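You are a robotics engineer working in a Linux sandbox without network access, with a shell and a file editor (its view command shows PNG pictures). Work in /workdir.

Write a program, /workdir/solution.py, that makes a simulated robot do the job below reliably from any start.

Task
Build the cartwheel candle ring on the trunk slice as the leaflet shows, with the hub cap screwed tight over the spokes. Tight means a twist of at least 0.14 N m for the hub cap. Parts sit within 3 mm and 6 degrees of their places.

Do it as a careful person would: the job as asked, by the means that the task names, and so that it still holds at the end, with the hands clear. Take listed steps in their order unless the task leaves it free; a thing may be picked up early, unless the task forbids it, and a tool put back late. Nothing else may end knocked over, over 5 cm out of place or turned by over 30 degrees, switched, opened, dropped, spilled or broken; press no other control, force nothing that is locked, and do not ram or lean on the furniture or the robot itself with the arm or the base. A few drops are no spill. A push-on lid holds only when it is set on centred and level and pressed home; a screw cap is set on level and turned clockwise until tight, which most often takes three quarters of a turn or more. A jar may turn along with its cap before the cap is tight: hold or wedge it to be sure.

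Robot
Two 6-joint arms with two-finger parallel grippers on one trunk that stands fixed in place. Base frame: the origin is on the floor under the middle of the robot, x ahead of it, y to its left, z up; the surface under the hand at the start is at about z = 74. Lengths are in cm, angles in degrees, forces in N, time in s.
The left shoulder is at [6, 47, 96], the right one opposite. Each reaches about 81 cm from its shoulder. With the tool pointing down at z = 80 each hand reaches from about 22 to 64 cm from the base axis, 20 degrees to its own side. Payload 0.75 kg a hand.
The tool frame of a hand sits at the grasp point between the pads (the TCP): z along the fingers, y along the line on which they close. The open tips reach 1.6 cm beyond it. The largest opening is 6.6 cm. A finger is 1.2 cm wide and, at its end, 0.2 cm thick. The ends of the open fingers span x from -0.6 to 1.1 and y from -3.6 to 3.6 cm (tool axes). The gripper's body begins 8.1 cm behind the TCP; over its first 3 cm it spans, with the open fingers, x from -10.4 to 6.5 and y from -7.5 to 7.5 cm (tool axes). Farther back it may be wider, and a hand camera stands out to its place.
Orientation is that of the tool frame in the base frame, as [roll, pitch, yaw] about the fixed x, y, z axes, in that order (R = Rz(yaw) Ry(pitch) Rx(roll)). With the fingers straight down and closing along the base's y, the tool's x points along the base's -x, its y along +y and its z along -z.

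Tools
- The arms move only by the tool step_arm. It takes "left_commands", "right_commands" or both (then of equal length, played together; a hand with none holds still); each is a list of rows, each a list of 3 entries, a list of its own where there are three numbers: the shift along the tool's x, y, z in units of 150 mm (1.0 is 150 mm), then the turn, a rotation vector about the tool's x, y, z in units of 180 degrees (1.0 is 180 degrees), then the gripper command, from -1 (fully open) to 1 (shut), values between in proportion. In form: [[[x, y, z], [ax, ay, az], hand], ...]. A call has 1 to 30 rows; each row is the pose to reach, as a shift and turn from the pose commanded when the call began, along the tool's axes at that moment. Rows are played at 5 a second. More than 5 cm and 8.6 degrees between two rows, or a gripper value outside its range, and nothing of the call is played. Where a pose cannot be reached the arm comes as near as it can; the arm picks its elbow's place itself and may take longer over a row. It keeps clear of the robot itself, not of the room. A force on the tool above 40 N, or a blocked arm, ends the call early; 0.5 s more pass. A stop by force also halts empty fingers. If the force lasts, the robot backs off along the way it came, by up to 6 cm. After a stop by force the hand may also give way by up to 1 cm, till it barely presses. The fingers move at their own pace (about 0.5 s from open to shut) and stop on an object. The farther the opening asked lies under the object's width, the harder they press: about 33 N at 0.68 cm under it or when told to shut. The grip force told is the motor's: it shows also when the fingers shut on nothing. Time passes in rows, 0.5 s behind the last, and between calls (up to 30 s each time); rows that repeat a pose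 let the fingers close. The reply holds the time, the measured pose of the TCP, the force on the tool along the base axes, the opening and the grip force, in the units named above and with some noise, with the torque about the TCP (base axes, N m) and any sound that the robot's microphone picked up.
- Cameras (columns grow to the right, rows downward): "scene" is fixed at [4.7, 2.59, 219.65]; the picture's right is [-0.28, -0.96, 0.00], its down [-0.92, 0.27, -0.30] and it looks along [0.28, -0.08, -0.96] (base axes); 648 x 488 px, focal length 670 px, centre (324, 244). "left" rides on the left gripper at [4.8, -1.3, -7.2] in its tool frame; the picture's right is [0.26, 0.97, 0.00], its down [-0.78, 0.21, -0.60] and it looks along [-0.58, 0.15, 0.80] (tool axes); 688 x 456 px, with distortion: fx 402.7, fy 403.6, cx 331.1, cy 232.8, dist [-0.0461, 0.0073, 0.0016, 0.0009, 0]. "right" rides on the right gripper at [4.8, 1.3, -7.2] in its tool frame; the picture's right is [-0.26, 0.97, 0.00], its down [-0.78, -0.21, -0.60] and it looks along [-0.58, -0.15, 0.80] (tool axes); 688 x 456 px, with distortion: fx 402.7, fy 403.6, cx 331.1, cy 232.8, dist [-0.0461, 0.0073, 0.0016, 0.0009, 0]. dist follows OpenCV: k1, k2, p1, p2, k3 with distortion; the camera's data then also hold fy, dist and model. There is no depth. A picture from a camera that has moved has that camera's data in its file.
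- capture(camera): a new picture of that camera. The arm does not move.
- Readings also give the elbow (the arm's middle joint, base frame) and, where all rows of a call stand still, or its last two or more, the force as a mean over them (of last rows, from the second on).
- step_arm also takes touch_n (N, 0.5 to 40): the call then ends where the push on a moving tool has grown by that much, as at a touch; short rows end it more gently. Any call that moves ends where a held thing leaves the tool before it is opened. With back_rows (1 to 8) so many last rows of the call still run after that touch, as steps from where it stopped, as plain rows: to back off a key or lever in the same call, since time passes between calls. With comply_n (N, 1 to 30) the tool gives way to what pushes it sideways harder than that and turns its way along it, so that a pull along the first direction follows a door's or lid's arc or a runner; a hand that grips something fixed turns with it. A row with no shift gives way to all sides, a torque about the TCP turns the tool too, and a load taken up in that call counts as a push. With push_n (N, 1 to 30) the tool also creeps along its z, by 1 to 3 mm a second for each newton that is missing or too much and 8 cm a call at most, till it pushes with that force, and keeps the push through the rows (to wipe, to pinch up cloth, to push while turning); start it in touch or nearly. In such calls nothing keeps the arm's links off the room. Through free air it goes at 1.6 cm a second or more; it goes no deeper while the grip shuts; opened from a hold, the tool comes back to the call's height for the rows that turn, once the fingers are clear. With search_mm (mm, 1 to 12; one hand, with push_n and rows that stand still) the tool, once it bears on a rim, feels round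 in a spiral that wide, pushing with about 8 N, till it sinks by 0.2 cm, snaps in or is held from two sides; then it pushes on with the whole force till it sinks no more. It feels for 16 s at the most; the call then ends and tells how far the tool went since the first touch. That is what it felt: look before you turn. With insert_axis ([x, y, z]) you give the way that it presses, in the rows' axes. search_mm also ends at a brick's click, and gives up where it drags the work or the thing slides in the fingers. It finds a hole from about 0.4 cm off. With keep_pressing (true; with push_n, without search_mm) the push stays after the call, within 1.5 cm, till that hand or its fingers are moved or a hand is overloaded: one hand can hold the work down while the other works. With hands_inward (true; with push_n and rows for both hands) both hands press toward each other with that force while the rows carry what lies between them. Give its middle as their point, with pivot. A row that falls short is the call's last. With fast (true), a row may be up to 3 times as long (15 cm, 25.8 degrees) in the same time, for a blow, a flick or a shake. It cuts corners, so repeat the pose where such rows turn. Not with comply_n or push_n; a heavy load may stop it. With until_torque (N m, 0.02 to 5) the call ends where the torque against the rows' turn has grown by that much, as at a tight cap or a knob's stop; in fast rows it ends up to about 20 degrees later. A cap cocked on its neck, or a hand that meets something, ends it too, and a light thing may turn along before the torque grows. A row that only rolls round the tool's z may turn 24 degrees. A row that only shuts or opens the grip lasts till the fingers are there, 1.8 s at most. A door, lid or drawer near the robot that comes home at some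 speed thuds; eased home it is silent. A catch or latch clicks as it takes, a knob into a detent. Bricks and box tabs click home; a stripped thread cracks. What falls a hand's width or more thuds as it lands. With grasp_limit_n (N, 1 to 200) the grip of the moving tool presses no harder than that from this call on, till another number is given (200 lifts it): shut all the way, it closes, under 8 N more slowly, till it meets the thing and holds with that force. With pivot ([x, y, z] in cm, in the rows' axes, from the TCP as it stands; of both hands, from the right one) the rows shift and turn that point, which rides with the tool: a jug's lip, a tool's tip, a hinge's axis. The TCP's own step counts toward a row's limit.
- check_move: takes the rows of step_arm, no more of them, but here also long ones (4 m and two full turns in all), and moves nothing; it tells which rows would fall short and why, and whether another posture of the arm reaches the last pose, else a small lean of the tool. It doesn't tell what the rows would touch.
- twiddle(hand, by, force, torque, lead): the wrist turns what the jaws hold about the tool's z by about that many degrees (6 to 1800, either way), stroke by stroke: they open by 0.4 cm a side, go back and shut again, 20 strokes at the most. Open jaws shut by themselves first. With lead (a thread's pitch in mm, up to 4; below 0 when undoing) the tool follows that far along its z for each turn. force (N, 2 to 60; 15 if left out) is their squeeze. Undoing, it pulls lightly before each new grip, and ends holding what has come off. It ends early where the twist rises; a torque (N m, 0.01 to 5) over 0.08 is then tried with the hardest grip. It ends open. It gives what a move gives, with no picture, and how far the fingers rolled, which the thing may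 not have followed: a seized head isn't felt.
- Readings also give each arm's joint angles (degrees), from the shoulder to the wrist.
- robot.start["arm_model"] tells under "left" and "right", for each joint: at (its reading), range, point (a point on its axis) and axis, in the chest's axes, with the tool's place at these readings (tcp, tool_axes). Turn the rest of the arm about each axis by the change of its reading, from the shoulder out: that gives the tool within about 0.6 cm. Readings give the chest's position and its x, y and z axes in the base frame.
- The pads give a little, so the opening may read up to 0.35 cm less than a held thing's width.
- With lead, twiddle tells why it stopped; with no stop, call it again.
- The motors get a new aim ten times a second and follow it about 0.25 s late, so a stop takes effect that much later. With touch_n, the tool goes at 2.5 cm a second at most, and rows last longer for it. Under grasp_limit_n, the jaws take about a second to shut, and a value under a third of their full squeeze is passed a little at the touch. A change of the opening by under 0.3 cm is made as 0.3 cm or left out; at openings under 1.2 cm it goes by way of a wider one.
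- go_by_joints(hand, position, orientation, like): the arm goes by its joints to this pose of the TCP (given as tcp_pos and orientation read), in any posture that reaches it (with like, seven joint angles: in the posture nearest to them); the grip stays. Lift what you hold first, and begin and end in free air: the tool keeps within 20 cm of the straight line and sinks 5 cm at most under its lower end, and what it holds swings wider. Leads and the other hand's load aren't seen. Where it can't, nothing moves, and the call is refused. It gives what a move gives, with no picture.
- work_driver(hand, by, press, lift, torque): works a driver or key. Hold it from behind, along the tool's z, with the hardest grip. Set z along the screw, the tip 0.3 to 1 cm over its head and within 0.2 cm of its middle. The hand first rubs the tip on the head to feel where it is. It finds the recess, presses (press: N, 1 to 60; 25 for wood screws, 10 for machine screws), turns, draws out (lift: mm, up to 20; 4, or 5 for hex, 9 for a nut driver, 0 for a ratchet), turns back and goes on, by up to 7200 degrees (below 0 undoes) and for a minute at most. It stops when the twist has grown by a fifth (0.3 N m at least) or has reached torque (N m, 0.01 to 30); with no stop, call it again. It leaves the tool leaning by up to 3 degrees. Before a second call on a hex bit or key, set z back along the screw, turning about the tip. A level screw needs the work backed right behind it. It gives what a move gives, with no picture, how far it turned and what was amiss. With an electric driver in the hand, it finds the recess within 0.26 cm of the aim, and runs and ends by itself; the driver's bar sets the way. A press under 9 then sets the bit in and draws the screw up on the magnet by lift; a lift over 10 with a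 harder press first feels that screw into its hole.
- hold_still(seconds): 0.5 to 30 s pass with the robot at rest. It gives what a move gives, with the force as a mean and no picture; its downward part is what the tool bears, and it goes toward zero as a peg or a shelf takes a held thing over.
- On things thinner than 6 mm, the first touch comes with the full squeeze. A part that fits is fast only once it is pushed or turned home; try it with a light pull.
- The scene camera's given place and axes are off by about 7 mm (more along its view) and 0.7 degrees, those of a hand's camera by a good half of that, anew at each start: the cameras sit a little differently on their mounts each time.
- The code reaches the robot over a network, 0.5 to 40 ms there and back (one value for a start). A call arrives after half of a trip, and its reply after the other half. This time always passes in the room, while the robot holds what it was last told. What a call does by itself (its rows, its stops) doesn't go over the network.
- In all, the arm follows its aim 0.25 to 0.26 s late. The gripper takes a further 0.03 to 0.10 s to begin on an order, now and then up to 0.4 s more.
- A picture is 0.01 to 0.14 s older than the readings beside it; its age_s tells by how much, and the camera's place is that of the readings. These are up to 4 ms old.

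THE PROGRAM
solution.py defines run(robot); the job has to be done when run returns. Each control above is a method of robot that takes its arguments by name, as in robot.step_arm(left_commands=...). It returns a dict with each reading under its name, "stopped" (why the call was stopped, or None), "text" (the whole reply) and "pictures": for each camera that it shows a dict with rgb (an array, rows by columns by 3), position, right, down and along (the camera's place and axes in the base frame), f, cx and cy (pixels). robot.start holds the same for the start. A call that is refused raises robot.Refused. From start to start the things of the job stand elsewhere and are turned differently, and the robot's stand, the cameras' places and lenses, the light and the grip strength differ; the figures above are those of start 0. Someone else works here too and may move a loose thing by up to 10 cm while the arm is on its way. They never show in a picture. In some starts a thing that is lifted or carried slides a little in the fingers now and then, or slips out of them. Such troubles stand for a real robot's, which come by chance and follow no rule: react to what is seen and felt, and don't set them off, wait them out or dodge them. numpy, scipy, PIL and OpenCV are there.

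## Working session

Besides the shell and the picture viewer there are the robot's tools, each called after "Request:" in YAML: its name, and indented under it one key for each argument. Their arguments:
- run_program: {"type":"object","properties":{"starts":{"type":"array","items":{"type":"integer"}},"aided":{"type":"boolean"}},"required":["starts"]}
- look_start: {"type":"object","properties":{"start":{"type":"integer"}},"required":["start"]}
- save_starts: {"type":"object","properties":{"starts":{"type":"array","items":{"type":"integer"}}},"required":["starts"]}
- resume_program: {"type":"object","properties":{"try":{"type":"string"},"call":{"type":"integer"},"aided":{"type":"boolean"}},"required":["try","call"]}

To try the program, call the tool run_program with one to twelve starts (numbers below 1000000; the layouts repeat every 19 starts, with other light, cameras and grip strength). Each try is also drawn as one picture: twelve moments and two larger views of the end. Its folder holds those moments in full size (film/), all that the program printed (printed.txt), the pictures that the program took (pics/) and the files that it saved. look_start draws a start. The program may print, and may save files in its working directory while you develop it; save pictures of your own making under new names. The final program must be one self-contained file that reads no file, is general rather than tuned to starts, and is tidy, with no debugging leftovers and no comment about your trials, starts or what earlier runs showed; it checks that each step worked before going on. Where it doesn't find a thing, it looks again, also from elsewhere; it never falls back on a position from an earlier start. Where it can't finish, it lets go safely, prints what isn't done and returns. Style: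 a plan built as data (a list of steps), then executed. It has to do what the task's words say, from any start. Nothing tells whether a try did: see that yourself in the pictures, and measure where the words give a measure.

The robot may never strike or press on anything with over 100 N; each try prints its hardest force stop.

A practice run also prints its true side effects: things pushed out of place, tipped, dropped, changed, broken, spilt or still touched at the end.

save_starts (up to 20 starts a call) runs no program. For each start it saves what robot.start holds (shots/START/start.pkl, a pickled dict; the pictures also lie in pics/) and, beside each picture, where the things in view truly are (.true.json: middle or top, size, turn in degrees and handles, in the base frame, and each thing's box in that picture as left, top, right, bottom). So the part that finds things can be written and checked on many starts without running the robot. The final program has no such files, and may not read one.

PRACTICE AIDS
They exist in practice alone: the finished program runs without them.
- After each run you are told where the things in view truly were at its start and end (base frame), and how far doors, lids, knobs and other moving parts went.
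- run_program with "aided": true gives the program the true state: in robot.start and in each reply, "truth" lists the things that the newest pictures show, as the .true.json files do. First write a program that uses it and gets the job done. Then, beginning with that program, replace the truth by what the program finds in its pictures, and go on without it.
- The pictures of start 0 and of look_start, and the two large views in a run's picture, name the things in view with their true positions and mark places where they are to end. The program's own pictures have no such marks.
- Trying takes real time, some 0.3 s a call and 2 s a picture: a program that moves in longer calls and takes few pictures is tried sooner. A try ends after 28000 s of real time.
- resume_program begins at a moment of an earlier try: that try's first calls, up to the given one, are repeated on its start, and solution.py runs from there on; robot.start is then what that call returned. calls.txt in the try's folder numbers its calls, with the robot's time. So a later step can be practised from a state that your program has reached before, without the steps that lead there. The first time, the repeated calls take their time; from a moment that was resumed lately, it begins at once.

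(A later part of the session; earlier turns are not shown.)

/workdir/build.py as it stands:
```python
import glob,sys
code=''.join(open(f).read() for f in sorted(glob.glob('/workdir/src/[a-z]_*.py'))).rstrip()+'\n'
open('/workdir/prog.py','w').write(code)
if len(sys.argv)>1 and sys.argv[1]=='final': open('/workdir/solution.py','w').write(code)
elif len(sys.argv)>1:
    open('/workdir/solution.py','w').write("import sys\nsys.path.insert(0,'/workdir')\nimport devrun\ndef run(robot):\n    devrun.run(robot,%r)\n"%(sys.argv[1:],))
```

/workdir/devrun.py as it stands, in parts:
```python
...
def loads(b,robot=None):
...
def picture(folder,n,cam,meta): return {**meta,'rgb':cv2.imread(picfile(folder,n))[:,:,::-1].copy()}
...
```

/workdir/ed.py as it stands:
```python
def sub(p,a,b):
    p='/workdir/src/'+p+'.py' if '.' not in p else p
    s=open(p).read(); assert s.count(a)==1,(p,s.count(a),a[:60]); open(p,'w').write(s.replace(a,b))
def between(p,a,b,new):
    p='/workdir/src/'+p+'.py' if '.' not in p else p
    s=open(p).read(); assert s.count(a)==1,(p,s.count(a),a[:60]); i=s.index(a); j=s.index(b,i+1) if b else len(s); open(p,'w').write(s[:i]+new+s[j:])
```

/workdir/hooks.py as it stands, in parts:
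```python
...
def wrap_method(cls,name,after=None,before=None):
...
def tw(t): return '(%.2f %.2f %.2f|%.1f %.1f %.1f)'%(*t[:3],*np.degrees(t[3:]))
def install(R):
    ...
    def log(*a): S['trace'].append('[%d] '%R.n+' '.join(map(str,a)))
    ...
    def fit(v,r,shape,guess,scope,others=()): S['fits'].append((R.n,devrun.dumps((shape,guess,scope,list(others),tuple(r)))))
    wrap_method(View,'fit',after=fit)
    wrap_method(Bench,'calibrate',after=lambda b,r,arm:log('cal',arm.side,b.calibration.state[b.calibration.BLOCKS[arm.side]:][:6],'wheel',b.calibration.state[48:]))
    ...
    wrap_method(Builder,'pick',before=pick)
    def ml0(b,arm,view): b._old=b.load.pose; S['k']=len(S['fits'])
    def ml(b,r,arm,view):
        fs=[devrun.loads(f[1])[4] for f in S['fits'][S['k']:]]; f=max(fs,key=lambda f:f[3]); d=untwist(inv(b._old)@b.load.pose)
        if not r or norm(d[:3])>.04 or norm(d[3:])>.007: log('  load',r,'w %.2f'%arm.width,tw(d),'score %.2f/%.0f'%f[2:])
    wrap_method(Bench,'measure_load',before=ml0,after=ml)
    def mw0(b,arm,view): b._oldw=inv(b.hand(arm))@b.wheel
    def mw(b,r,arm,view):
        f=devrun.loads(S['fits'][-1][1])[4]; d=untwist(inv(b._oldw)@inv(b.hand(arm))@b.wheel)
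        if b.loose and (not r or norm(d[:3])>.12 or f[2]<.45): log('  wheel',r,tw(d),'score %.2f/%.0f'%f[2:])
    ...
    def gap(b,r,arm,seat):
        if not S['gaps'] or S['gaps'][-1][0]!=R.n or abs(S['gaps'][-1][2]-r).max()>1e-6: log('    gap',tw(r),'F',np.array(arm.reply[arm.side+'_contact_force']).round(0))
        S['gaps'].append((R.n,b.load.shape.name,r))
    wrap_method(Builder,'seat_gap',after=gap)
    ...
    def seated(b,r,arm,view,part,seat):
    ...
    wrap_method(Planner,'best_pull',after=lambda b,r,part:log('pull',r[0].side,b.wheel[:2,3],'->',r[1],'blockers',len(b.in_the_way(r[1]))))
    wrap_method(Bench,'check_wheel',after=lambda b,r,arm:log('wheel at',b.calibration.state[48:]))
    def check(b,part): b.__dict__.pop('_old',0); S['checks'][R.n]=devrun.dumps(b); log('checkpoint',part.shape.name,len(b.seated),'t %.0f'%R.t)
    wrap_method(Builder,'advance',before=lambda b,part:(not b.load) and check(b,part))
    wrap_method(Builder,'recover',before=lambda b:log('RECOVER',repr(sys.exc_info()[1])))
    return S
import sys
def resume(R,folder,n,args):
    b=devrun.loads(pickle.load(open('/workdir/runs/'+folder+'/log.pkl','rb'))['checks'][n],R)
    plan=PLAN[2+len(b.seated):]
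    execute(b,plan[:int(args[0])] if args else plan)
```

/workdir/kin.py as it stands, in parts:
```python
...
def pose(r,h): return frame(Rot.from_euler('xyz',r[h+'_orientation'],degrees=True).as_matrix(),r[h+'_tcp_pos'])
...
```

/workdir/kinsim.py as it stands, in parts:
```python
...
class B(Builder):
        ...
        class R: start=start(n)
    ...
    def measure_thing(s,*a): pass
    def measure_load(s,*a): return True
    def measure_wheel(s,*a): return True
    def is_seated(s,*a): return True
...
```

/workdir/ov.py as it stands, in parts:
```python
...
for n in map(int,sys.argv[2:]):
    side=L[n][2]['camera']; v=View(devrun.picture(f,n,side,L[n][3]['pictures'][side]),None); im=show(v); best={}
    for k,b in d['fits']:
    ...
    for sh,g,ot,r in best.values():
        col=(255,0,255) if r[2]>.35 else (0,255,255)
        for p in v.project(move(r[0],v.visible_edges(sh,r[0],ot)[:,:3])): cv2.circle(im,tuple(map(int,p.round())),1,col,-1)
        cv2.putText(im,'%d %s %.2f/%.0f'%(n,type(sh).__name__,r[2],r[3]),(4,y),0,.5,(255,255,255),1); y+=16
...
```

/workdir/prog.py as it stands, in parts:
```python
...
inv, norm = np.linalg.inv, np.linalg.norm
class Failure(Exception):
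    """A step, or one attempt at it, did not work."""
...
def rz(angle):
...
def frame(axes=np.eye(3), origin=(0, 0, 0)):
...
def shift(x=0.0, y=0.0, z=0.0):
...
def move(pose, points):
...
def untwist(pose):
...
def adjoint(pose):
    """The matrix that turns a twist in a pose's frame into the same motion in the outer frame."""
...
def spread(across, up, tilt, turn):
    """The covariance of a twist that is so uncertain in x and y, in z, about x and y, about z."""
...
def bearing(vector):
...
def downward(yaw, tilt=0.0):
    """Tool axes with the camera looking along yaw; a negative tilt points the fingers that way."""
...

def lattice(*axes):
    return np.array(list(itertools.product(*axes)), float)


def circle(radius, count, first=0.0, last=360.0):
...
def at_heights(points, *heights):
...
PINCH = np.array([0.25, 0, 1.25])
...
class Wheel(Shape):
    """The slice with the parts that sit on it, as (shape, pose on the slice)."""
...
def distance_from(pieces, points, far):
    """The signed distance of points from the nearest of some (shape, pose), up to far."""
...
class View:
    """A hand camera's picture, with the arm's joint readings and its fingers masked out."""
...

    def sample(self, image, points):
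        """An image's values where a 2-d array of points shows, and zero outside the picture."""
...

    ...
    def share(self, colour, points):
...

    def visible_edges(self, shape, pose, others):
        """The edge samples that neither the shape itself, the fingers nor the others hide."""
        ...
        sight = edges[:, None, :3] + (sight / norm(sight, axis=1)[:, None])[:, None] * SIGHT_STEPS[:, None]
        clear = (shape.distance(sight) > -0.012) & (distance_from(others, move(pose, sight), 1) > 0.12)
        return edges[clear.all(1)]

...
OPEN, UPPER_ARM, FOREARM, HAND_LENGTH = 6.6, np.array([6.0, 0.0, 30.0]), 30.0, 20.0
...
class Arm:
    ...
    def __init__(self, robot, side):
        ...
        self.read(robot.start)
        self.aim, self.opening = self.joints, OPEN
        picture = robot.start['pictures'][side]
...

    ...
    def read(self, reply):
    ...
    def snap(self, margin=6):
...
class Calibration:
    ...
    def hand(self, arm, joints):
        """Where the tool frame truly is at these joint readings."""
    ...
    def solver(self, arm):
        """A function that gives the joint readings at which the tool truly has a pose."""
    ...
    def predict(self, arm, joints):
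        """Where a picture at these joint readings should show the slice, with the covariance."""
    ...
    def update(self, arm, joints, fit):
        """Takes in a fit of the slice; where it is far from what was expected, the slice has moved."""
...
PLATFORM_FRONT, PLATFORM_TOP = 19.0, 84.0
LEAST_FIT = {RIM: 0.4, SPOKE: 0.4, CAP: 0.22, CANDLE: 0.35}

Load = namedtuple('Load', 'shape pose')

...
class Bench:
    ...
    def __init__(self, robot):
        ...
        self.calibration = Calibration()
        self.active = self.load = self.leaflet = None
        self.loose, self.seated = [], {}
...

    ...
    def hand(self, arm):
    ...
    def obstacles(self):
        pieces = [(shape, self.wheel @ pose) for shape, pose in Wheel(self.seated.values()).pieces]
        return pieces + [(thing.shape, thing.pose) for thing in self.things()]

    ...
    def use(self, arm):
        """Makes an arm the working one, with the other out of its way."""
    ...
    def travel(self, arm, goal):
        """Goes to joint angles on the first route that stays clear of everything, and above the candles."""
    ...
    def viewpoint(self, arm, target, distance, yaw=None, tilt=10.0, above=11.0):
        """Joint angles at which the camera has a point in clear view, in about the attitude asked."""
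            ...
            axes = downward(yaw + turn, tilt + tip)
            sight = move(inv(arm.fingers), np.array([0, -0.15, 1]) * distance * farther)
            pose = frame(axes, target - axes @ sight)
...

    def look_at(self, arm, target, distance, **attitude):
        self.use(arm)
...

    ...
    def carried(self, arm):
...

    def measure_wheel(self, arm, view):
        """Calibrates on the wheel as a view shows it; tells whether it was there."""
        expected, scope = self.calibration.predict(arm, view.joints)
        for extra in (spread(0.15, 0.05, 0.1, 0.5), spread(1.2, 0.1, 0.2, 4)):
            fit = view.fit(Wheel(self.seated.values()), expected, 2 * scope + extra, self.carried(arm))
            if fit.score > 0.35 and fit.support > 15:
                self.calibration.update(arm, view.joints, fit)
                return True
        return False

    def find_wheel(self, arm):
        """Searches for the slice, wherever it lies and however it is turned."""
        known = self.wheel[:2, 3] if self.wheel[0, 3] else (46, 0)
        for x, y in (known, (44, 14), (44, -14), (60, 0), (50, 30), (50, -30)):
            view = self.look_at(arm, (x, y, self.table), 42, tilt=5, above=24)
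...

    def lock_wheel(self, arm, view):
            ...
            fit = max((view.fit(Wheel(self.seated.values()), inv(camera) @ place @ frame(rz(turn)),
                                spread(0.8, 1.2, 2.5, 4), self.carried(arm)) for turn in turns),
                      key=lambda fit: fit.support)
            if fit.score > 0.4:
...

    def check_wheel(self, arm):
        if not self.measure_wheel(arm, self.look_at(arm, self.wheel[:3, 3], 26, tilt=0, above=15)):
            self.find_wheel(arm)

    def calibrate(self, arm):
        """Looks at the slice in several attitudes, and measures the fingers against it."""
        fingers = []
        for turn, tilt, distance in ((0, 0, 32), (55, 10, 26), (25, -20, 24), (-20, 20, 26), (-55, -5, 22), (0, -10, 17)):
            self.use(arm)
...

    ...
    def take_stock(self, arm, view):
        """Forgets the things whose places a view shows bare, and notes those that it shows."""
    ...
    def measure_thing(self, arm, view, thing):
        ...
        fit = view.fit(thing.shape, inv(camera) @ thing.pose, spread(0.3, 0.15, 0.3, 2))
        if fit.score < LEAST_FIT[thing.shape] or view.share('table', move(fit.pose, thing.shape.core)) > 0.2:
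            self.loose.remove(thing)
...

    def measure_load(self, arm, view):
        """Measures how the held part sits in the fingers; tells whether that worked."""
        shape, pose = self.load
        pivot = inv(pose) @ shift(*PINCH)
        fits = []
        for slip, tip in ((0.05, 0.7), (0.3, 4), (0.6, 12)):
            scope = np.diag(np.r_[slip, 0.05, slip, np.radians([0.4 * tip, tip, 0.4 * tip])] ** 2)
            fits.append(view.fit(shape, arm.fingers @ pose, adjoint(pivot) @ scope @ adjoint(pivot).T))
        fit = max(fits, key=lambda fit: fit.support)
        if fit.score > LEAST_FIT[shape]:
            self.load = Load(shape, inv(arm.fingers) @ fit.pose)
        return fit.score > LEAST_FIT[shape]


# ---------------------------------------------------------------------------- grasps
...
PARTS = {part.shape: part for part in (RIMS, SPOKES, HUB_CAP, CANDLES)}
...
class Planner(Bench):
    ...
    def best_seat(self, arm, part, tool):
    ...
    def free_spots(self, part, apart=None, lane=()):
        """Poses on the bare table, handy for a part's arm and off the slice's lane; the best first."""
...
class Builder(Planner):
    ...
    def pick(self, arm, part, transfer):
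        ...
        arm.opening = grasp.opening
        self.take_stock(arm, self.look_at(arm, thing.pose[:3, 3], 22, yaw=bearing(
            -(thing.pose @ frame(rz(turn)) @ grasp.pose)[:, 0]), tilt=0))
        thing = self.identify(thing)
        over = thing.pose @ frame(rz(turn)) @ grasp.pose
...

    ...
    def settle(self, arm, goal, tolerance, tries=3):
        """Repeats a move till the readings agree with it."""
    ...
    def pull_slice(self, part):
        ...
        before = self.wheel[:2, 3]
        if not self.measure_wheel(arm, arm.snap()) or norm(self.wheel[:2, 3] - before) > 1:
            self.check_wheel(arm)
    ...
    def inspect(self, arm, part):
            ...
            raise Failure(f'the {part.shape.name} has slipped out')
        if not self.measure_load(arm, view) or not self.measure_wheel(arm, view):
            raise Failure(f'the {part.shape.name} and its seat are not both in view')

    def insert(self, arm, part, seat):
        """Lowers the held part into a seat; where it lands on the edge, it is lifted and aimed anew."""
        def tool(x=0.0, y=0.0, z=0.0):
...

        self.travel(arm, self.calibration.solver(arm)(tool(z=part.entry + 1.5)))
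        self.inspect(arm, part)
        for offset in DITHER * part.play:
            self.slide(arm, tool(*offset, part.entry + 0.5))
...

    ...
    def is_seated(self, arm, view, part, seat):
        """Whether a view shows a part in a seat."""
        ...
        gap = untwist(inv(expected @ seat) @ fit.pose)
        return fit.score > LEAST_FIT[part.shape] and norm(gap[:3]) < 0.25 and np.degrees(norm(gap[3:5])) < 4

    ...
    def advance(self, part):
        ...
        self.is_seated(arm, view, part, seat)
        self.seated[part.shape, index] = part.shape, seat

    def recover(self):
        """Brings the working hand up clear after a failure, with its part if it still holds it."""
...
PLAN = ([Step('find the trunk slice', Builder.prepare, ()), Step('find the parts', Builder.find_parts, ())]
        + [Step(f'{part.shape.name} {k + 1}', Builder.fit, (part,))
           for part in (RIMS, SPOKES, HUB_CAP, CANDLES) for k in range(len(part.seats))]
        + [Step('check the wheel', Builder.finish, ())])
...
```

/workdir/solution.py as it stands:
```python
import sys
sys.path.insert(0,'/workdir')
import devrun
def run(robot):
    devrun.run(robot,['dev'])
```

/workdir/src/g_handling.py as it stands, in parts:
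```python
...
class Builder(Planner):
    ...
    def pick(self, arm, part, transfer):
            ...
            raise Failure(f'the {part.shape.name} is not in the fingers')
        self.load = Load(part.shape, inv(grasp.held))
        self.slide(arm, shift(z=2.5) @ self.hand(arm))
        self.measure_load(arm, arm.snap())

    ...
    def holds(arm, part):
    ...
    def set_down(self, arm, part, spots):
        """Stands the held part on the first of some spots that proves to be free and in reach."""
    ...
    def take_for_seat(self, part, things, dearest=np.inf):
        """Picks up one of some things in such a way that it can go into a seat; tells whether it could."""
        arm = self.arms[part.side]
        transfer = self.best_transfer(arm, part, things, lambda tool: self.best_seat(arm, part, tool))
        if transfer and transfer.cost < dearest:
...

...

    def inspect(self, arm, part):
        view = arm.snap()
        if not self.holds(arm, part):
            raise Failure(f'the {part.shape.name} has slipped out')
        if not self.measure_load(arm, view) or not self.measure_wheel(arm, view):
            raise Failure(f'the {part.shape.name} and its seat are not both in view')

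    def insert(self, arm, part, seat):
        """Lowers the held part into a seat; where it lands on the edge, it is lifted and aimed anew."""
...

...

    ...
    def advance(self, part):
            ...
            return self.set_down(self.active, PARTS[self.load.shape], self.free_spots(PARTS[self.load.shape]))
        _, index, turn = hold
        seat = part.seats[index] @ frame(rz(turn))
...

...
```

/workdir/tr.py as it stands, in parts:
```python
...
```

View /workdir/tmp/a.png

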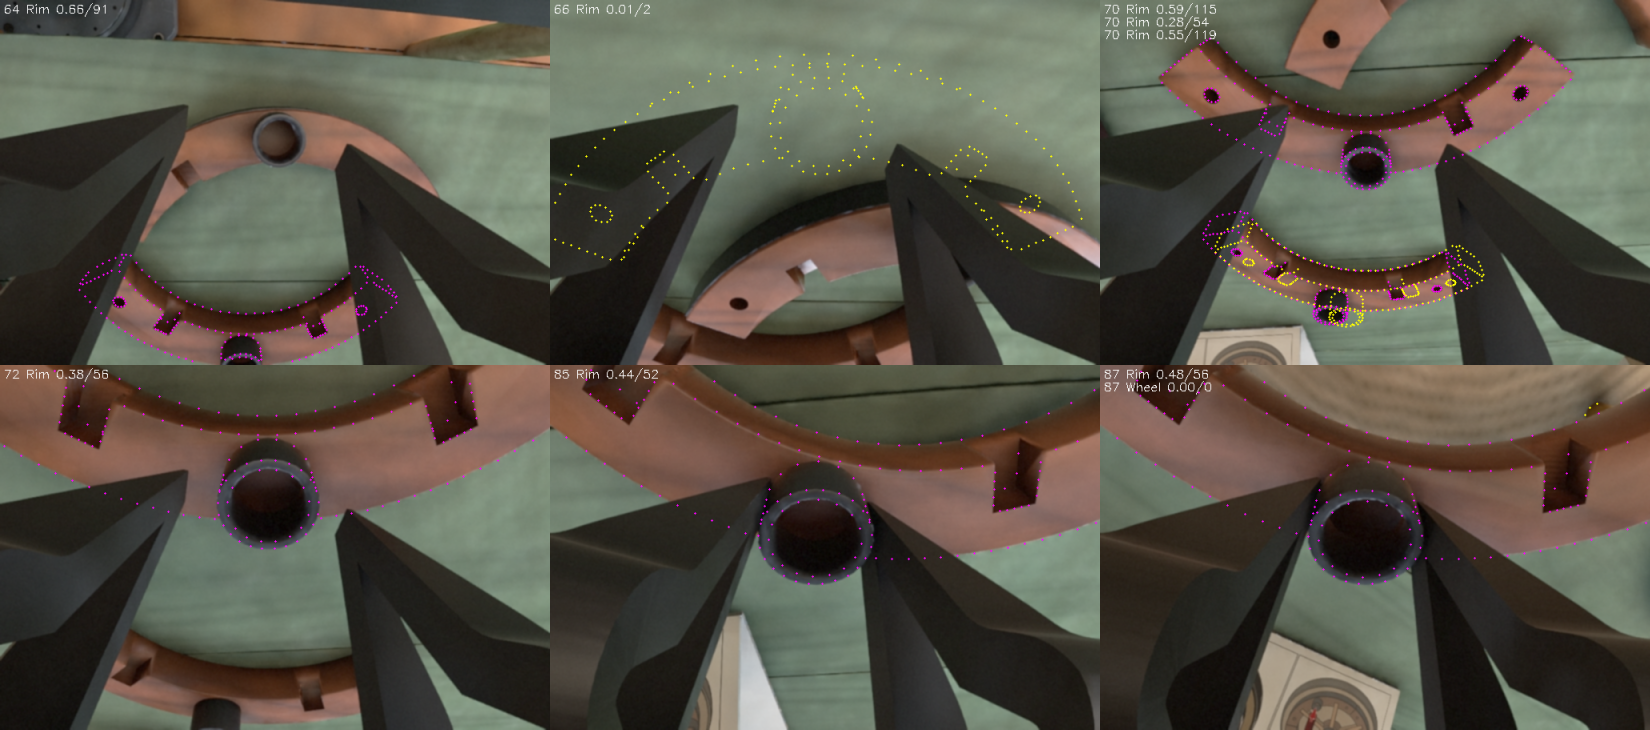

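```bash
cd /workdir && python3 - <<'E'
from ed import *
sub('e_bench','''        if fit.score < LEAST_FIT[thing.shape] or view''','''        if fit.score < LEAST_CLOSE_FIT or view''')
sub('e_bench','''        if fit.score > LEAST_FIT[shape]:
            self.load = Load(shape, inv(arm.fingers) @ fit.pose)
        return fit.score > LEAST_FIT[shape]''','''        if fit.score > LEAST_CLOSE_FIT:
            self.load = Load(shape, inv(arm.fingers) @ fit.pose)
        return fit.score > LEAST_CLOSE_FIT''')
sub('e_bench','''CANDLE: 0.35}
''','''CANDLE: 0.35}
LEAST_CLOSE_FIT = 0.2
''')
between('e_bench','    def measure_wheel(','    def find_wheel(','''    def measure_wheel(self, arm, view):
        """Calibrates on the wheel; tells whether it was there, or None if too little of it is in view."""
        expected, scope = self.calibration.predict(arm, view.joints)
        wheel = Wheel(self.seated.values())
        if len(view.visible_edges(wheel, expected, self.carried(arm))) < 45:
            return None
        for extra in (spread(0.1, 0.05, 0.1, 0.4), spread(1.2, 0.1, 0.2, 4)):
            fit = view.fit(wheel, expected, 2 * scope + extra, self.carried(arm))
            if fit.score > 0.3:
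                self.calibration.update(arm, view.joints, fit)
                return True
        return False

''')
between('e_bench','    def check_wheel(','    def calibrate(','''    def check_wheel(self, arm, tool=None):
        """Measures the wheel from above, as nearly as can be in the attitude of a tool pose."""
        attitude = {'tilt': 0} if tool is None else dict(zip(('yaw', 'tilt'), attitude_of(tool)))
        view = self.look_at(arm, self.wheel[:3, 3], 23, above=14, **attitude)
        if not self.measure_wheel(arm, view):
            self.find_wheel(arm)

''')
sub('a_geometry','''def lattice(''','''def attitude_of(tool):
    """The yaw and tilt of a tool pose."""
    return bearing(tool[:, 1]) - 90, bearing([-tool[2, 2], tool[2, 0]])


def lattice(''')
sub('g_handling','''        self.take_stock(arm, self.look_at(arm, thing.pose[:3, 3], 22, yaw=bearing(
            -(thing.pose @ frame(rz(turn)) @ grasp.pose)[:, 0]), tilt=0))
''','''        yaw, _ = attitude_of(thing.pose @ frame(rz(turn)) @ grasp.pose)
        self.take_stock(arm, self.look_at(arm, thing.pose[:3, 3], 25, yaw=yaw, tilt=5))
''')
sub('g_handling','''        if not self.measure_load(arm, view) or not self.measure_wheel(arm, view):
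            raise Failure(f'the {part.shape.name} and its seat are not both in view')
''','''        if not self.measure_load(arm, view):
            raise Failure(f'the {part.shape.name} is not to be made out in the fingers')
        if self.measure_wheel(arm, view) is False:
            raise Failure('the slice has been moved')
''')
sub('g_handling','''        self.travel(arm, self.calibration.solver(arm)(tool(z=part.entry + 1.5)))
        self.inspect(arm, part)
''','''        self.check_wheel(arm, tool())
        self.travel(arm, self.calibration.solver(arm)(tool(z=part.entry + 1.5)))
        self.inspect(arm, part)
''')
sub('g_handling','''        if not self.measure_wheel(arm, arm.snap()) or norm''','''        if self.measure_wheel(arm, arm.snap()) is False or norm''')
sub('g_handling',"fit.score > LEAST_FIT[part.shape] and","fit.score > LEAST_CLOSE_FIT and")
sub('hooks.py',"    return S\nimport","""    def settle(b,r,arm,goal,*a): log('    settled',tw(untwist(inv(goal)@b.hand(arm))))
    wrap_method(Builder,'settle',after=settle)
    return S\nimport""")
sub('hooks.py',"wrap_method(Bench,'check_wheel',after=lambda b,r,arm:","wrap_method(Bench,'check_wheel',after=lambda b,r,*a:")
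E
python3 -c "
import sys; sys.path.insert(0,'/workdir')
import os; os.system('python3 build.py resume 011_start2 62')
from prog import *
print(attitude_of(frame(downward(30,-20))))"
```

```text
(np.float64(30.000000000000014), np.float64(-20.0))
```

Request:
resume_program:
  try: "011_start2"
  call: 62

```text
start 2: the program ran to its end; ended at 297 s after 175 calls; force stops 0; side effects: cartwheel felloe is still touched; picture: runs/012_start2/film.png
truly, at the start (base frame, cm): trunk slice middle [38.0, 6.3, 77.5], turned 178.0 degrees; rim piece middle [27.4, 41.2, 76.0], turned -176.0 degrees; red candle middle [26.6, -20.2, 77.6], turned 134.0 degrees; rim piece middle [38.5, 39.5, 76.0], turned -3.0 degrees; red candle middle [51.0, -33.3, 77.6], turned -99.0 degrees; rim piece middle [53.8, 36.2, 76.0], turned -19.0 degrees; red candle middle [34.1, -28.7, 77.6], turned 142.0 degrees; wheel spoke middle [39.5, -13.8, 74.6], turned 9.0 degrees; wheel spoke middle [40.6, -36.2, 74.6], turned -168.0 degrees; wheel spoke middle [52.3, -14.7, 74.6], turned 151.0 degrees; wheel spoke middle [62.8, -37.7, 74.6], turned -122.0 degrees; wheel spoke middle [41.1, -23.7, 74.6], turned -16.0 degrees; wheel spoke middle [54.3, -28.4, 74.6], turned 168.0 degrees; hub cap middle [27.5, -46.0, 75.3], turned 6.0 degrees; leaflet middle [74.6, 10.3, 87.3], turned -87.0 degrees
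truly, at the end (base frame, cm): trunk slice middle [38.0, 6.3, 77.5], turned 178.0 degrees; rim piece middle [32.2, 46.7, 76.0], turned -176.0 degrees; red candle middle [26.6, -20.2, 77.6], turned 134.0 degrees; rim piece middle [29.0, 1.3, 98.0], turned -42.0 degrees; red candle middle [51.0, -33.3, 77.6], turned -99.0 degrees; rim piece middle [53.8, 36.2, 76.0], turned -19.0 degrees; red candle middle [34.1, -28.7, 77.6], turned 142.0 degrees; wheel spoke middle [39.5, -13.8, 74.6], turned 9.0 degrees; wheel spoke middle [40.6, -36.2, 74.6], turned -168.0 degrees; wheel spoke middle [52.3, -14.7, 74.6], turned 151.0 degrees; wheel spoke middle [62.8, -37.7, 74.6], turned -122.0 degrees; wheel spoke middle [41.1, -23.7, 74.6], turned -16.0 degrees; wheel spoke middle [54.3, -28.4, 74.6], turned 168.0 degrees; hub cap middle [27.5, -46.0, 75.3], turned 6.0 degrees
trying again: the rim piece has been moved
trying again: the left arm finds no place to look from
trying again: the left arm finds no place to look from
trying again: the left arm finds no place to look from
trying again: the left arm finds no place to look from
trying again: the left arm finds no place to look from
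trying again: the left arm finds no place to look from
trying again: the left arm finds no place to look from
trying again: the left arm finds no place to look from
trying again: the left arm finds no place to look from
trying again: the left arm finds no place to look from
trying again: the left arm finds no place to look from
trying again: the left arm finds no place to look from
trying again: the left arm finds no place to look from
trying again: the left arm finds no place to look from
stopped: a rim piece could not be fitted; not done: rim piece 1, rim piece 2, rim piece 3, spoke 1, spoke 2, spoke 3, spoke 4, spoke 5, spoke 6, hub cap 1, candle 1, candle 2, candle 3, check the wheel
calls 237 pics 84 simt 297 real 226 cpu 10
```

```bash
cd /workdir && python3 tr.py 012 | head -24; python3 - <<'E'
import pickle
d=pickle.load(open('/workdir/runs/012_start2/log.pkl','rb'))
print([(e[0],e[1][:4]) for e in d['log'] if 76<e[0]<96])
E
```

```text
== 012_start2
[62] checkpoint rim piece 0 t 0
[62] pick rim piece left [25. 41.] tilt 8 cost 2.2 open 4.8 
[66] RECOVER Failure('the rim piece has been moved')
[68] checkpoint rim piece 0 t 86
[68] pick rim piece left [41. 40.] tilt 0 cost 2.2 open 4.8 
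[76]     settled (-0.04 -0.06 0.11|0.2 -0.2 -0.2)
[79]   load True w 2.87 (-0.06 0.03 0.12|0.1 0.1 -0.2) score 0.43/52
[79]  insert at 55
[81]   wheel False (0.01 -0.00 -0.00|0.0 -0.0 -0.0) score 0.19/28
[81] find wheel
[89] RECOVER Failure('the left arm finds no place to look from')
[89]  insert at 55
[91]   wheel False (0.00 -0.00 -0.00|0.0 -0.0 -0.0) score 0.18/25
[91] find wheel
[99] RECOVER Failure('the left arm finds no place to look from')
[99]  insert at 55
[101]   wheel False (0.00 -0.00 -0.00|0.0 -0.0 -0.0) score 0.22/33
[101] find wheel
[109] RECOVER Failure('the left arm finds no place to look from')
[109]  insert at 55
[111]   wheel False (0.00 -0.00 -0.00|0.0 -0.0 -0.0) score 0.20/28
[111] find wheel
[119] RECOVER Failure('the left arm finds no place to look from')
[(77, 'step'), (78, 'step'), (79, 'capt'), (80, 'step'), (81, 'capt'), (82, 'step'), (83, 'capt'), (84, 'step'), (85, 'capt'), (86, 'step'), (87, 'capt'), (88, 'step'), (89, 'capt'), (90, 'step'), (91, 'capt'), (92, 'step'), (93, 'capt'), (94, 'step'), (95, 'capt')]
```

```bash
cd /workdir && python3 ov.py 012 81 83 85 91
```

```text
(no output)
```

View /workdir/tmp/a.png

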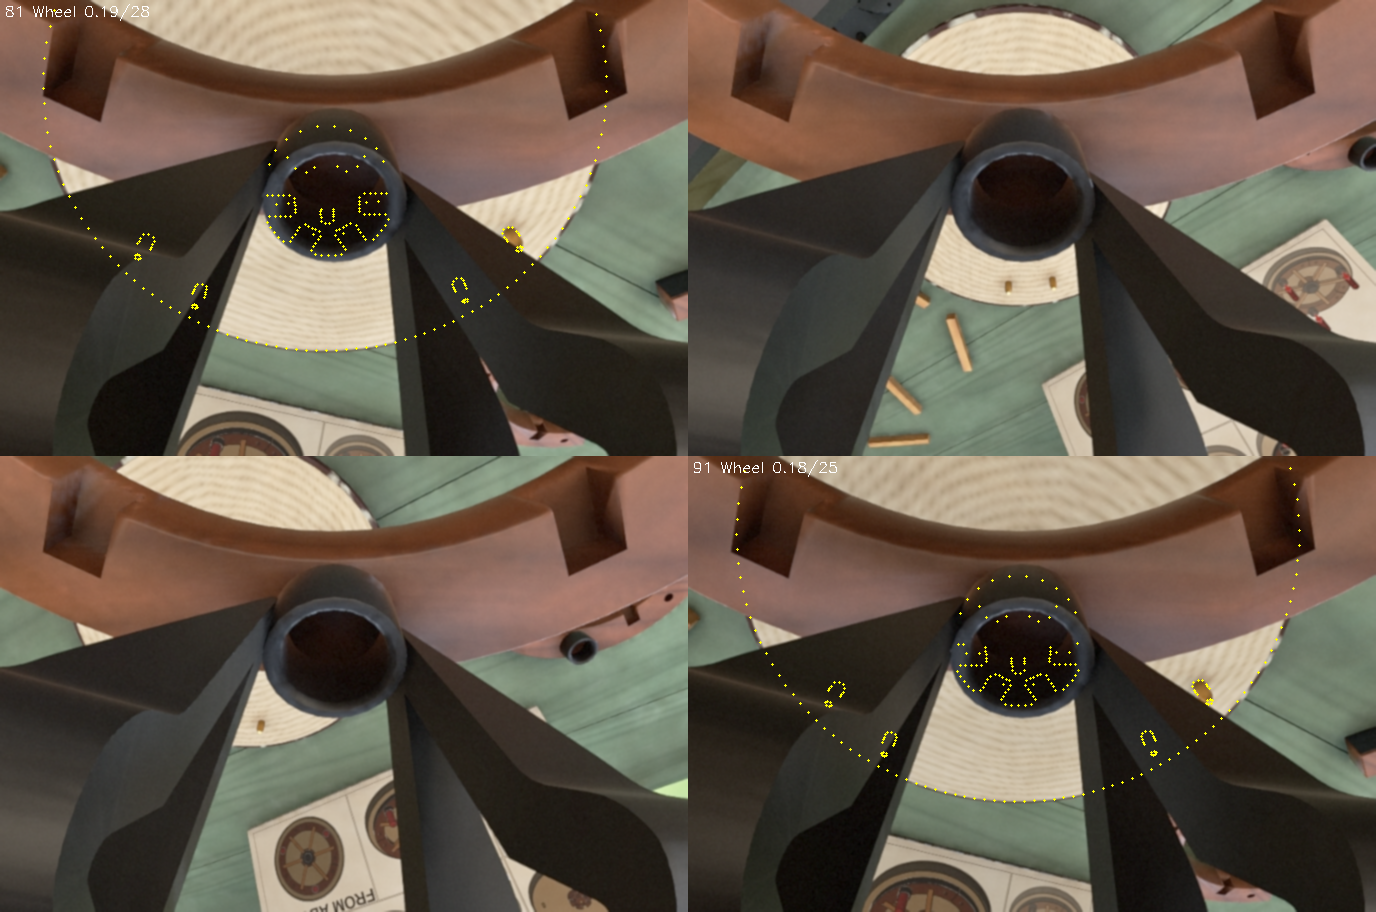

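```bash
cd /workdir && python3 - <<'E'
from ed import *
import re
sub('c_vision','''    def sample(self''','''    def rays(self, pixels):
        matrix = np.array([[self.focal[0], 0, self.centre[0]], [0, self.focal[1], self.centre[1]], [0, 0, 1]])
        flat = cv2.undistortPoints(np.array(pixels, float).reshape(-1, 1, 2), matrix, self.distortion)
        return np.c_[flat[:, 0], np.ones(len(flat))]

    def hide(self, shape, pose):
        """Leaves out what a part in the fingers covers."""
        rows, columns = [np.linspace(4, size - 5, size // 8) for size in self.size[::-1]]
        points = self.rays(lattice(rows, columns)[:, ::-1])[:, None] * np.arange(3, 20, 0.3)[:, None]
        free = distance_from([(shape, pose)], points, 1).min(1).reshape(len(rows), len(columns)) > 0.2
        self.open &= cv2.resize(np.uint8(free), tuple(self.size), interpolation=cv2.INTER_NEAREST)

    def clearest(self):
        """The line of sight through the middle of the widest part of the picture that is left."""
        depth = ndimage.distance_transform_edt(np.pad(self.open[::4, ::4], 1))
        return self.rays(4 * np.array(np.unravel_index(depth.argmax(), depth.shape)[::-1]))[0]

    def sample(self''')
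sub('d_arm',"self.aim, self.opening = self.joints, OPEN","self.aim, self.opening, self.load = self.joints, OPEN, None")
sub('e_bench',"self.active = self.load = self.leaflet = None","self.active = self.leaflet = None")
sub('e_bench',"Load = namedtuple('Load', 'shape pose')","# A held part: its pose in the tool's frame, and the camera's clearest line of sight past it.\nLoad = namedtuple('Load', 'shape pose sight')")
sub('e_bench',"LEAST_CLOSE_FIT = 0.2\n","LEAST_CLOSE_FIT = 0.2\nBETWEEN_FINGERS = np.array([0, -0.15, 1])\n")
sub('e_bench',"np.array([0, -0.15, 1]) * distance * farther","(arm.load.sight if arm.load else BETWEEN_FINGERS) * distance * farther")
between('e_bench','    def look_at(','    def measure_wheel(','''    def look(self, arm):
        """Takes a picture; a held part is measured in it and then masked out."""
        view = arm.snap()
        if arm.load:
            self.measure_load(arm, view)
            view.hide(arm.load.shape, arm.fingers @ arm.load.pose)
            arm.load = arm.load._replace(sight=view.clearest())
        return view

    def look_at(self, arm, target, distance, **attitude):
        self.use(arm)
        self.travel(arm, self.viewpoint(arm, np.array(target, float), distance, **attitude))
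        return self.look(arm)

    # The slice

''')
sub('e_bench',"view.visible_edges(wheel, expected, self.carried(arm))","view.visible_edges(wheel, expected)")
sub('e_bench',"2 * scope + extra, self.carried(arm))","2 * scope + extra)")
sub('e_bench',"spread(0.8, 1.2, 2.5, 4), self.carried(arm)) for turn in turns),\n                      key=","spread(0.8, 1.2, 2.5, 4)) for turn in turns), key=")
sub('c_vision',"def visible_edges(self, shape, pose, others):","def visible_edges(self, shape, pose, others=()):")
sub('e_bench','''        if not self.measure_wheel(arm, view):
            self.find_wheel(arm)

    def calibrate''','''        if not self.measure_wheel(arm, view):
            self.find_wheel(next(free for free in (arm, *self.arms.values()) if not free.load))
            if not self.measure_wheel(arm, self.look_at(arm, self.wheel[:3, 3], 28, above=14, **attitude)):
                raise Failure(f'the {arm.side} camera does not make out the wheel')

    def calibrate''')
between('e_bench','    def measure_load(',None,'''    def measure_load(self, arm, view):
        """Measures how the held part sits in the fingers, allowing for less or more of a slip."""
        shape, pose, _ = arm.load
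        pivot = adjoint(inv(pose) @ shift(*PINCH))
        scopes = [np.diag(np.r_[slip, 0.05, slip, np.radians([0.4 * tip, tip, 0.4 * tip])] ** 2)
                  for slip, tip in ((0.05, 0.7), (0.3, 4), (0.6, 12))]
        fit = max((view.fit(shape, arm.fingers @ pose, pivot @ scope @ pivot.T) for scope in scopes),
                  key=lambda fit: fit.support)
        if fit.score < LEAST_CLOSE_FIT:
            raise Failure(f'the {shape.name} is not to be made out in the fingers')
        arm.load = arm.load._replace(pose=inv(arm.fingers) @ fit.pose)


''')
for f in ('e_bench','g_handling'):
    p='src/%s.py'%f; s=open(p).read().replace('self.load','arm.load'); open(p,'w').write(s)
sub('g_handling',"Load(part.shape, inv(grasp.held))","Load(part.shape, inv(grasp.held), BETWEEN_FINGERS)")
s=open('src/g_handling.py').read().replace("self.measure_load(arm, arm.snap())","self.look(arm)"); open('src/g_handling.py','w').write(s)
between('g_handling','    def inspect(','    def insert(','''    def inspect(self, arm, part):
        if not self.holds(arm, part):
            raise Failure(f'the {part.shape.name} has slipped out')
        if self.measure_wheel(arm, self.look(arm)) is False:
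            raise Failure('the slice has been moved')

''')
between('g_handling','''        arm = self.arms[part.side]
        if not arm.load:''','        _, index, turn = hold','''        arm = next((arm for arm in self.arms.values() if arm.load), self.arms[part.side])
        if not arm.load:
            return self.fetch(arm, part)
        hold = arm.load.shape is part.shape and self.best_seat(arm, part, inv(arm.load.pose))
        if not hold:
            return self.set_down(arm, PARTS[arm.load.shape], self.free_spots(PARTS[arm.load.shape]))
''')
s=open('hooks.py').read()
s=s.replace("b._old=b.load.pose","b._old=arm.load.pose").replace("inv(b._old)@b.load.pose","inv(b._old)@arm.load.pose").replace("if not r or norm(d[:3])>.04","if norm(d[:3])>.04").replace("log('  load',r,","log('  load',").replace("b.load.shape.name","arm.load.shape.name").replace("(not b.load)","not any(a.load for a in b.arms.values())")
s=s.replace("    plan=PLAN[2+","    for a in b.arms.values(): a.__dict__.setdefault('load',None)\n    plan=PLAN[2+")
open('hooks.py','w').write(s)
sub('kinsim.py',"    def measure_load(s,*a): return True\n","    def look(s,*a): pass\n")
sub('ov.py',"v=View(devrun.picture(f,n,side,L[n][3]['pictures'][side]),None);","v=View(devrun.picture(f,n,side,L[n][3]['pictures'][side]),None); v.open=cv2.imdecode(d['masks'][n],0) if n in d.get('masks',{}) else v.open;")
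sub('hooks.py',"    wrap_method(View,'fit',after=fit)","    S['masks']={}\n    wrap_method(View,'fit',after=fit,before=lambda v,*a:S['masks'].__setitem__(R.n,cv2.imencode('.png',v.open)[1]))")
sub('ov.py',"        col=(255,0,255) if r[2]>.35 else (0,255,255)\n","        col=(255,0,255) if r[2]>.3 else (0,255,255); m=v.open\n        if len(best)>1 and not isinstance(sh,Wheel): v.open=np.ones_like(m); col=(255,255,0)\n")
sub('ov.py',"; y+=16\n","; y+=16; v.open=m\n")
E
python3 build.py resume 011_start2 62
```

```text
(no output)
```

Request:
resume_program:
  try: "011_start2"
  call: 62

```text
start 2: the program ran to its end; ended at 168 s after 60 calls; force stops 0; side effects: cartwheel felloe is still touched; picture: runs/013_start2/film.png
truly, at the start (base frame, cm): trunk slice middle [38.0, 6.3, 77.5], turned 178.0 degrees; rim piece middle [27.4, 41.2, 76.0], turned -176.0 degrees; red candle middle [26.6, -20.2, 77.6], turned 134.0 degrees; rim piece middle [38.5, 39.5, 76.0], turned -3.0 degrees; red candle middle [51.0, -33.3, 77.6], turned -99.0 degrees; rim piece middle [53.8, 36.2, 76.0], turned -19.0 degrees; red candle middle [34.1, -28.7, 77.6], turned 142.0 degrees; wheel spoke middle [39.5, -13.8, 74.6], turned 9.0 degrees; wheel spoke middle [40.6, -36.2, 74.6], turned -168.0 degrees; wheel spoke middle [52.3, -14.7, 74.6], turned 151.0 degrees; wheel spoke middle [62.8, -37.7, 74.6], turned -122.0 degrees; wheel spoke middle [41.1, -23.7, 74.6], turned -16.0 degrees; wheel spoke middle [54.3, -28.4, 74.6], turned 168.0 degrees; hub cap middle [27.5, -46.0, 75.3], turned 6.0 degrees; leaflet middle [74.6, 10.3, 87.3], turned -87.0 degrees
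truly, at the end (base frame, cm): trunk slice middle [38.0, 6.3, 77.5], turned 178.0 degrees; rim piece middle [32.2, 46.7, 76.0], turned -176.0 degrees; red candle middle [26.6, -20.2, 77.6], turned 134.0 degrees; rim piece middle [35.3, 12.3, 81.3], turned -9.0 degrees; red candle middle [51.0, -33.3, 77.6], turned -99.0 degrees; rim piece middle [43.5, 7.4, 87.8], turned 25.0 degrees; red candle middle [34.1, -28.7, 77.6], turned 142.0 degrees; wheel spoke middle [39.5, -13.8, 74.6], turned 9.0 degrees; wheel spoke middle [40.6, -36.2, 74.6], turned -168.0 degrees; wheel spoke middle [52.3, -14.7, 74.6], turned 151.0 degrees; wheel spoke middle [62.8, -37.7, 74.6], turned -122.0 degrees; wheel spoke middle [41.1, -23.7, 74.6], turned -16.0 degrees; wheel spoke middle [54.3, -28.4, 74.6], turned 168.0 degrees; hub cap middle [27.5, -46.0, 75.3], turned 6.0 degrees; leaflet middle [74.6, 10.3, 87.3], turned -87.0 degrees
trying again: the rim piece has been moved
   [79] STOP stopped in row 14 (left hand): the held thing left the tool; the commanded pose is now the measured one
trying again: the left arm was stopped: stopped in row 14 (left hand): the held thing left the tool; the commanded pose is now the measured one
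trying again: the rim piece is not to be made out in the fingers
trying again: there is no spot for the rim piece
trying again: there is no spot for the rim piece
trying again: there is no spot for the rim piece
trying again: there is no spot for the rim piece
trying again: there is no spot for the rim piece
trying again: there is no spot for the rim piece
trying again: there is no spot for the rim piece
trying again: there is no spot for the rim piece
trying again: there is no spot for the rim piece
trying again: there is no spot for the rim piece
trying again: there is no spot for the rim piece
stopped: a rim piece could not be fitted; not done: rim piece 1, rim piece 2, rim piece 3, spoke 1, spoke 2, spoke 3, spoke 4, spoke 5, spoke 6, hub cap 1, candle 1, candle 2, candle 3, check the wheel
calls 122 pics 17 simt 168 real 96 cpu 8
```

```bash
cd /workdir && python3 tr.py 013 | head -34; python3 - <<'E'
import pickle
d=pickle.load(open('/workdir/runs/013_start2/log.pkl','rb'))
print([(e[0],e[1][:4],e[3].get('left_gripper_width')) for e in d['log'] if 74<e[0]<102])
E
```

```text
== 013_start2
[62] checkpoint rim piece 0 t 0
[62] pick rim piece left [25. 41.] tilt 8 cost 2.2 open 4.8 
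[66] RECOVER Failure('the rim piece has been moved')
[68] checkpoint rim piece 0 t 86
[68] pick rim piece left [41. 40.] tilt 0 cost 2.2 open 4.8 
[75]     settled (-0.00 -0.04 0.07|0.1 0.1 -0.0)
[78]   load w 2.87 (-0.00 0.02 0.10|0.0 -0.2 -0.1) score 0.42/50
[78]  insert at 55
[79] RECOVER Failure('the left arm was stopped: stopped in row 14 (left hand): the held thing left the tool; the commanded pose is now the measured one')
[80] checkpoint rim piece 0 t 102
[80] pick rim piece left [56. 36.] tilt 0 cost 2.4 open 4.8 
[88]     settled (-0.10 -0.04 -0.23|0.4 -0.0 0.4)
[91]   load w 2.94 (-0.10 0.03 -0.20|0.3 -0.1 0.2) score 0.45/55
[91]  insert at 55
[93]   wheel False (0.01 0.00 -0.00|0.0 -0.0 -0.0) score 0.27/43
[93] find wheel
[101]   wheel True (0.00 0.03 0.01|0.0 -0.0 -0.0) score 0.33/52
[101] wheel at [ 38.     6.55  77.55 -61.22]
[103]   load w 2.94 (-0.84 0.07 0.12|1.1 14.3 -1.7) score 0.45/50
[103]   wheel None (0.00 -0.00 -0.00|-0.0 -0.0 0.0) score 0.46/49
[105]   load w 2.87 (-1.53 -0.08 0.41|-4.0 27.4 -11.9) score 0.36/38
[105]   wheel None (0.00 -0.00 -0.00|-0.0 -0.0 0.0) score 0.36/38
[107]     settled (-0.66 -0.16 0.41|-0.5 0.0 0.8)
[108]     gap (0.80 -0.06 1.92|0.5 -0.7 -0.9) F [ 3. -1.  5.]
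[110]   load w 2.87 (-0.41 -0.04 0.02|-1.6 9.0 -2.7) score 0.39/43
[110]   wheel None (0.00 -0.00 -0.00|-0.0 -0.0 -0.0) score 0.39/42
[112]     settled (-0.51 -0.16 0.08|0.3 0.1 1.7)
[113]     gap (0.43 -0.22 1.83|0.8 -0.0 -1.4) F [-6. 13.  5.]
[115]   load w 2.90 (-0.72 -0.21 0.12|-4.1 12.9 -4.9) score 0.53/50
[115]   wheel None (0.00 0.00 -0.00|-0.0 -0.0 -0.0) score 0.53/50
[117]     settled (-0.42 -0.23 0.18|0.0 -0.3 1.0)
[118]     gap (0.23 0.25 1.35|1.8 0.5 -1.0) F [ 8. -7.  5.]
[120] RECOVER Failure('the rim piece is not to be made out in the fingers')
[(75, 'step', 4.79), (76, 'step', 2.87), (77, 'step', 2.87), (78, 'capt', None), (79, 'step', 0.0), (80, 'step', 3.01), (81, 'step', 4.79), (82, 'capt', None), (83, 'step', 4.79), (84, 'capt', None), (85, 'step', 4.79), (86, 'step', 4.79), (87, 'step', 4.79), (88, 'step', 4.79), (89, 'step', 2.94), (90, 'step', 2.94), (91, 'capt', None), (92, 'step', 2.94), (93, 'capt', None), (94, 'step', 2.94), (95, 'step', 2.94), (96, 'capt', None), (97, 'step', 2.94), (98, 'capt', None), (99, 'step', 2.94), (100, 'step', 2.94), (101, 'capt', None)]
```

View /workdir/runs/013_start2/film.png

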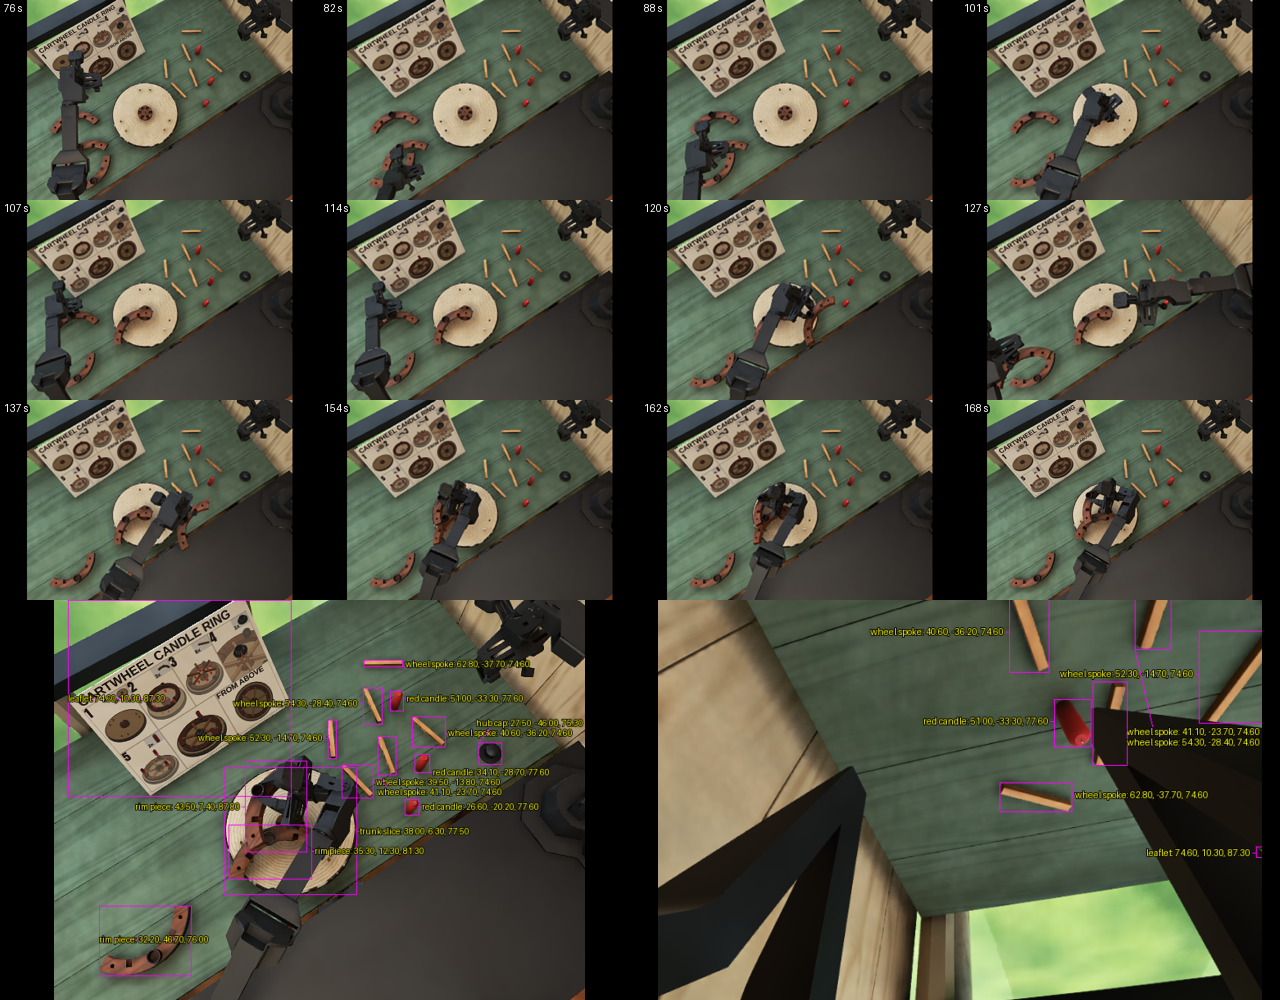

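```bash
cd /workdir && python3 - <<'E'
from ed import *
sub('g_handling','''        self.check_wheel(arm, tool())
''','')
sub('e_bench','''        if len(view.visible_edges(wheel, expected)) < 45:
            return None
''','''        if len(view.visible_edges(wheel, expected)) < 45:
            return all(view.share(colour, points) < 0.35 * view.share('seen', points) + 0.01
                       for colour, radii in (('table', (10, 12, 14)), ('cream', (16.5, 18)))
                       for points in [move(expected, at_heights(np.vstack([circle(r, 90) for r in radii]), 0))])
''')
sub('e_bench','''"""Calibrates on the wheel; tells whether it was there, or None if too little of it is in view."""''','''"""Calibrates on the wheel, if enough of its edges are in view; tells whether it was there."""''')
between('e_bench','    def check_wheel(','    def calibrate(','''    def check_wheel(self, arm):
        """Measures the wheel from above, and searches for it if it has moved."""
        view = self.look_at(arm, self.wheel[:3, 3], 24, tilt=5, above=14)
        if not self.measure_wheel(arm, view):
            self.find_wheel(arm)
        return view

''')
sub('g_handling',"if self.measure_wheel(arm, self.look(arm)) is False:","if not self.measure_wheel(arm, self.look(arm)):")
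sub('g_handling',"if self.measure_wheel(arm, arm.snap()) is False or","if not self.measure_wheel(arm, arm.snap()) or")
sub('g_handling','''        view = arm.snap()
        self.measure_wheel(arm, view)
        self.is_seated(arm, view, part, seat)
        self.seated[part.shape, index] = part.shape, seat
''','''        self.seated[part.shape, index] = part.shape, seat
        self.is_seated(arm, self.check_wheel(arm), part, seat)
''')
sub('g_handling',"for shape, pose in Wheel(self.seated.values()).pieces]\n        fit","for shape, pose in Wheel(self.seated.values()).pieces if pose is not seat]\n        fit")
sub('c_vision',"(distance_from(others, move(pose, sight), 1) > 0.12)","(distance_from(others, move(pose, sight), 1) > -0.012)")
sub('hooks.py',"b._oldw=inv(b.hand(arm))@b.wheel","b._oldw=inv(b.hand(arm))@b.wheel; S['k']=len(S['fits'])")
sub('hooks.py',"        f=devrun.loads(S['fits'][-1][1])[4]; d=","        if S['k']==len(S['fits']): return log('  wheel by colour',r)\n        f=devrun.loads(S['fits'][-1][1])[4]; d=")
E
python3 build.py resume 011_start2 62
```

```text
(no output)
```

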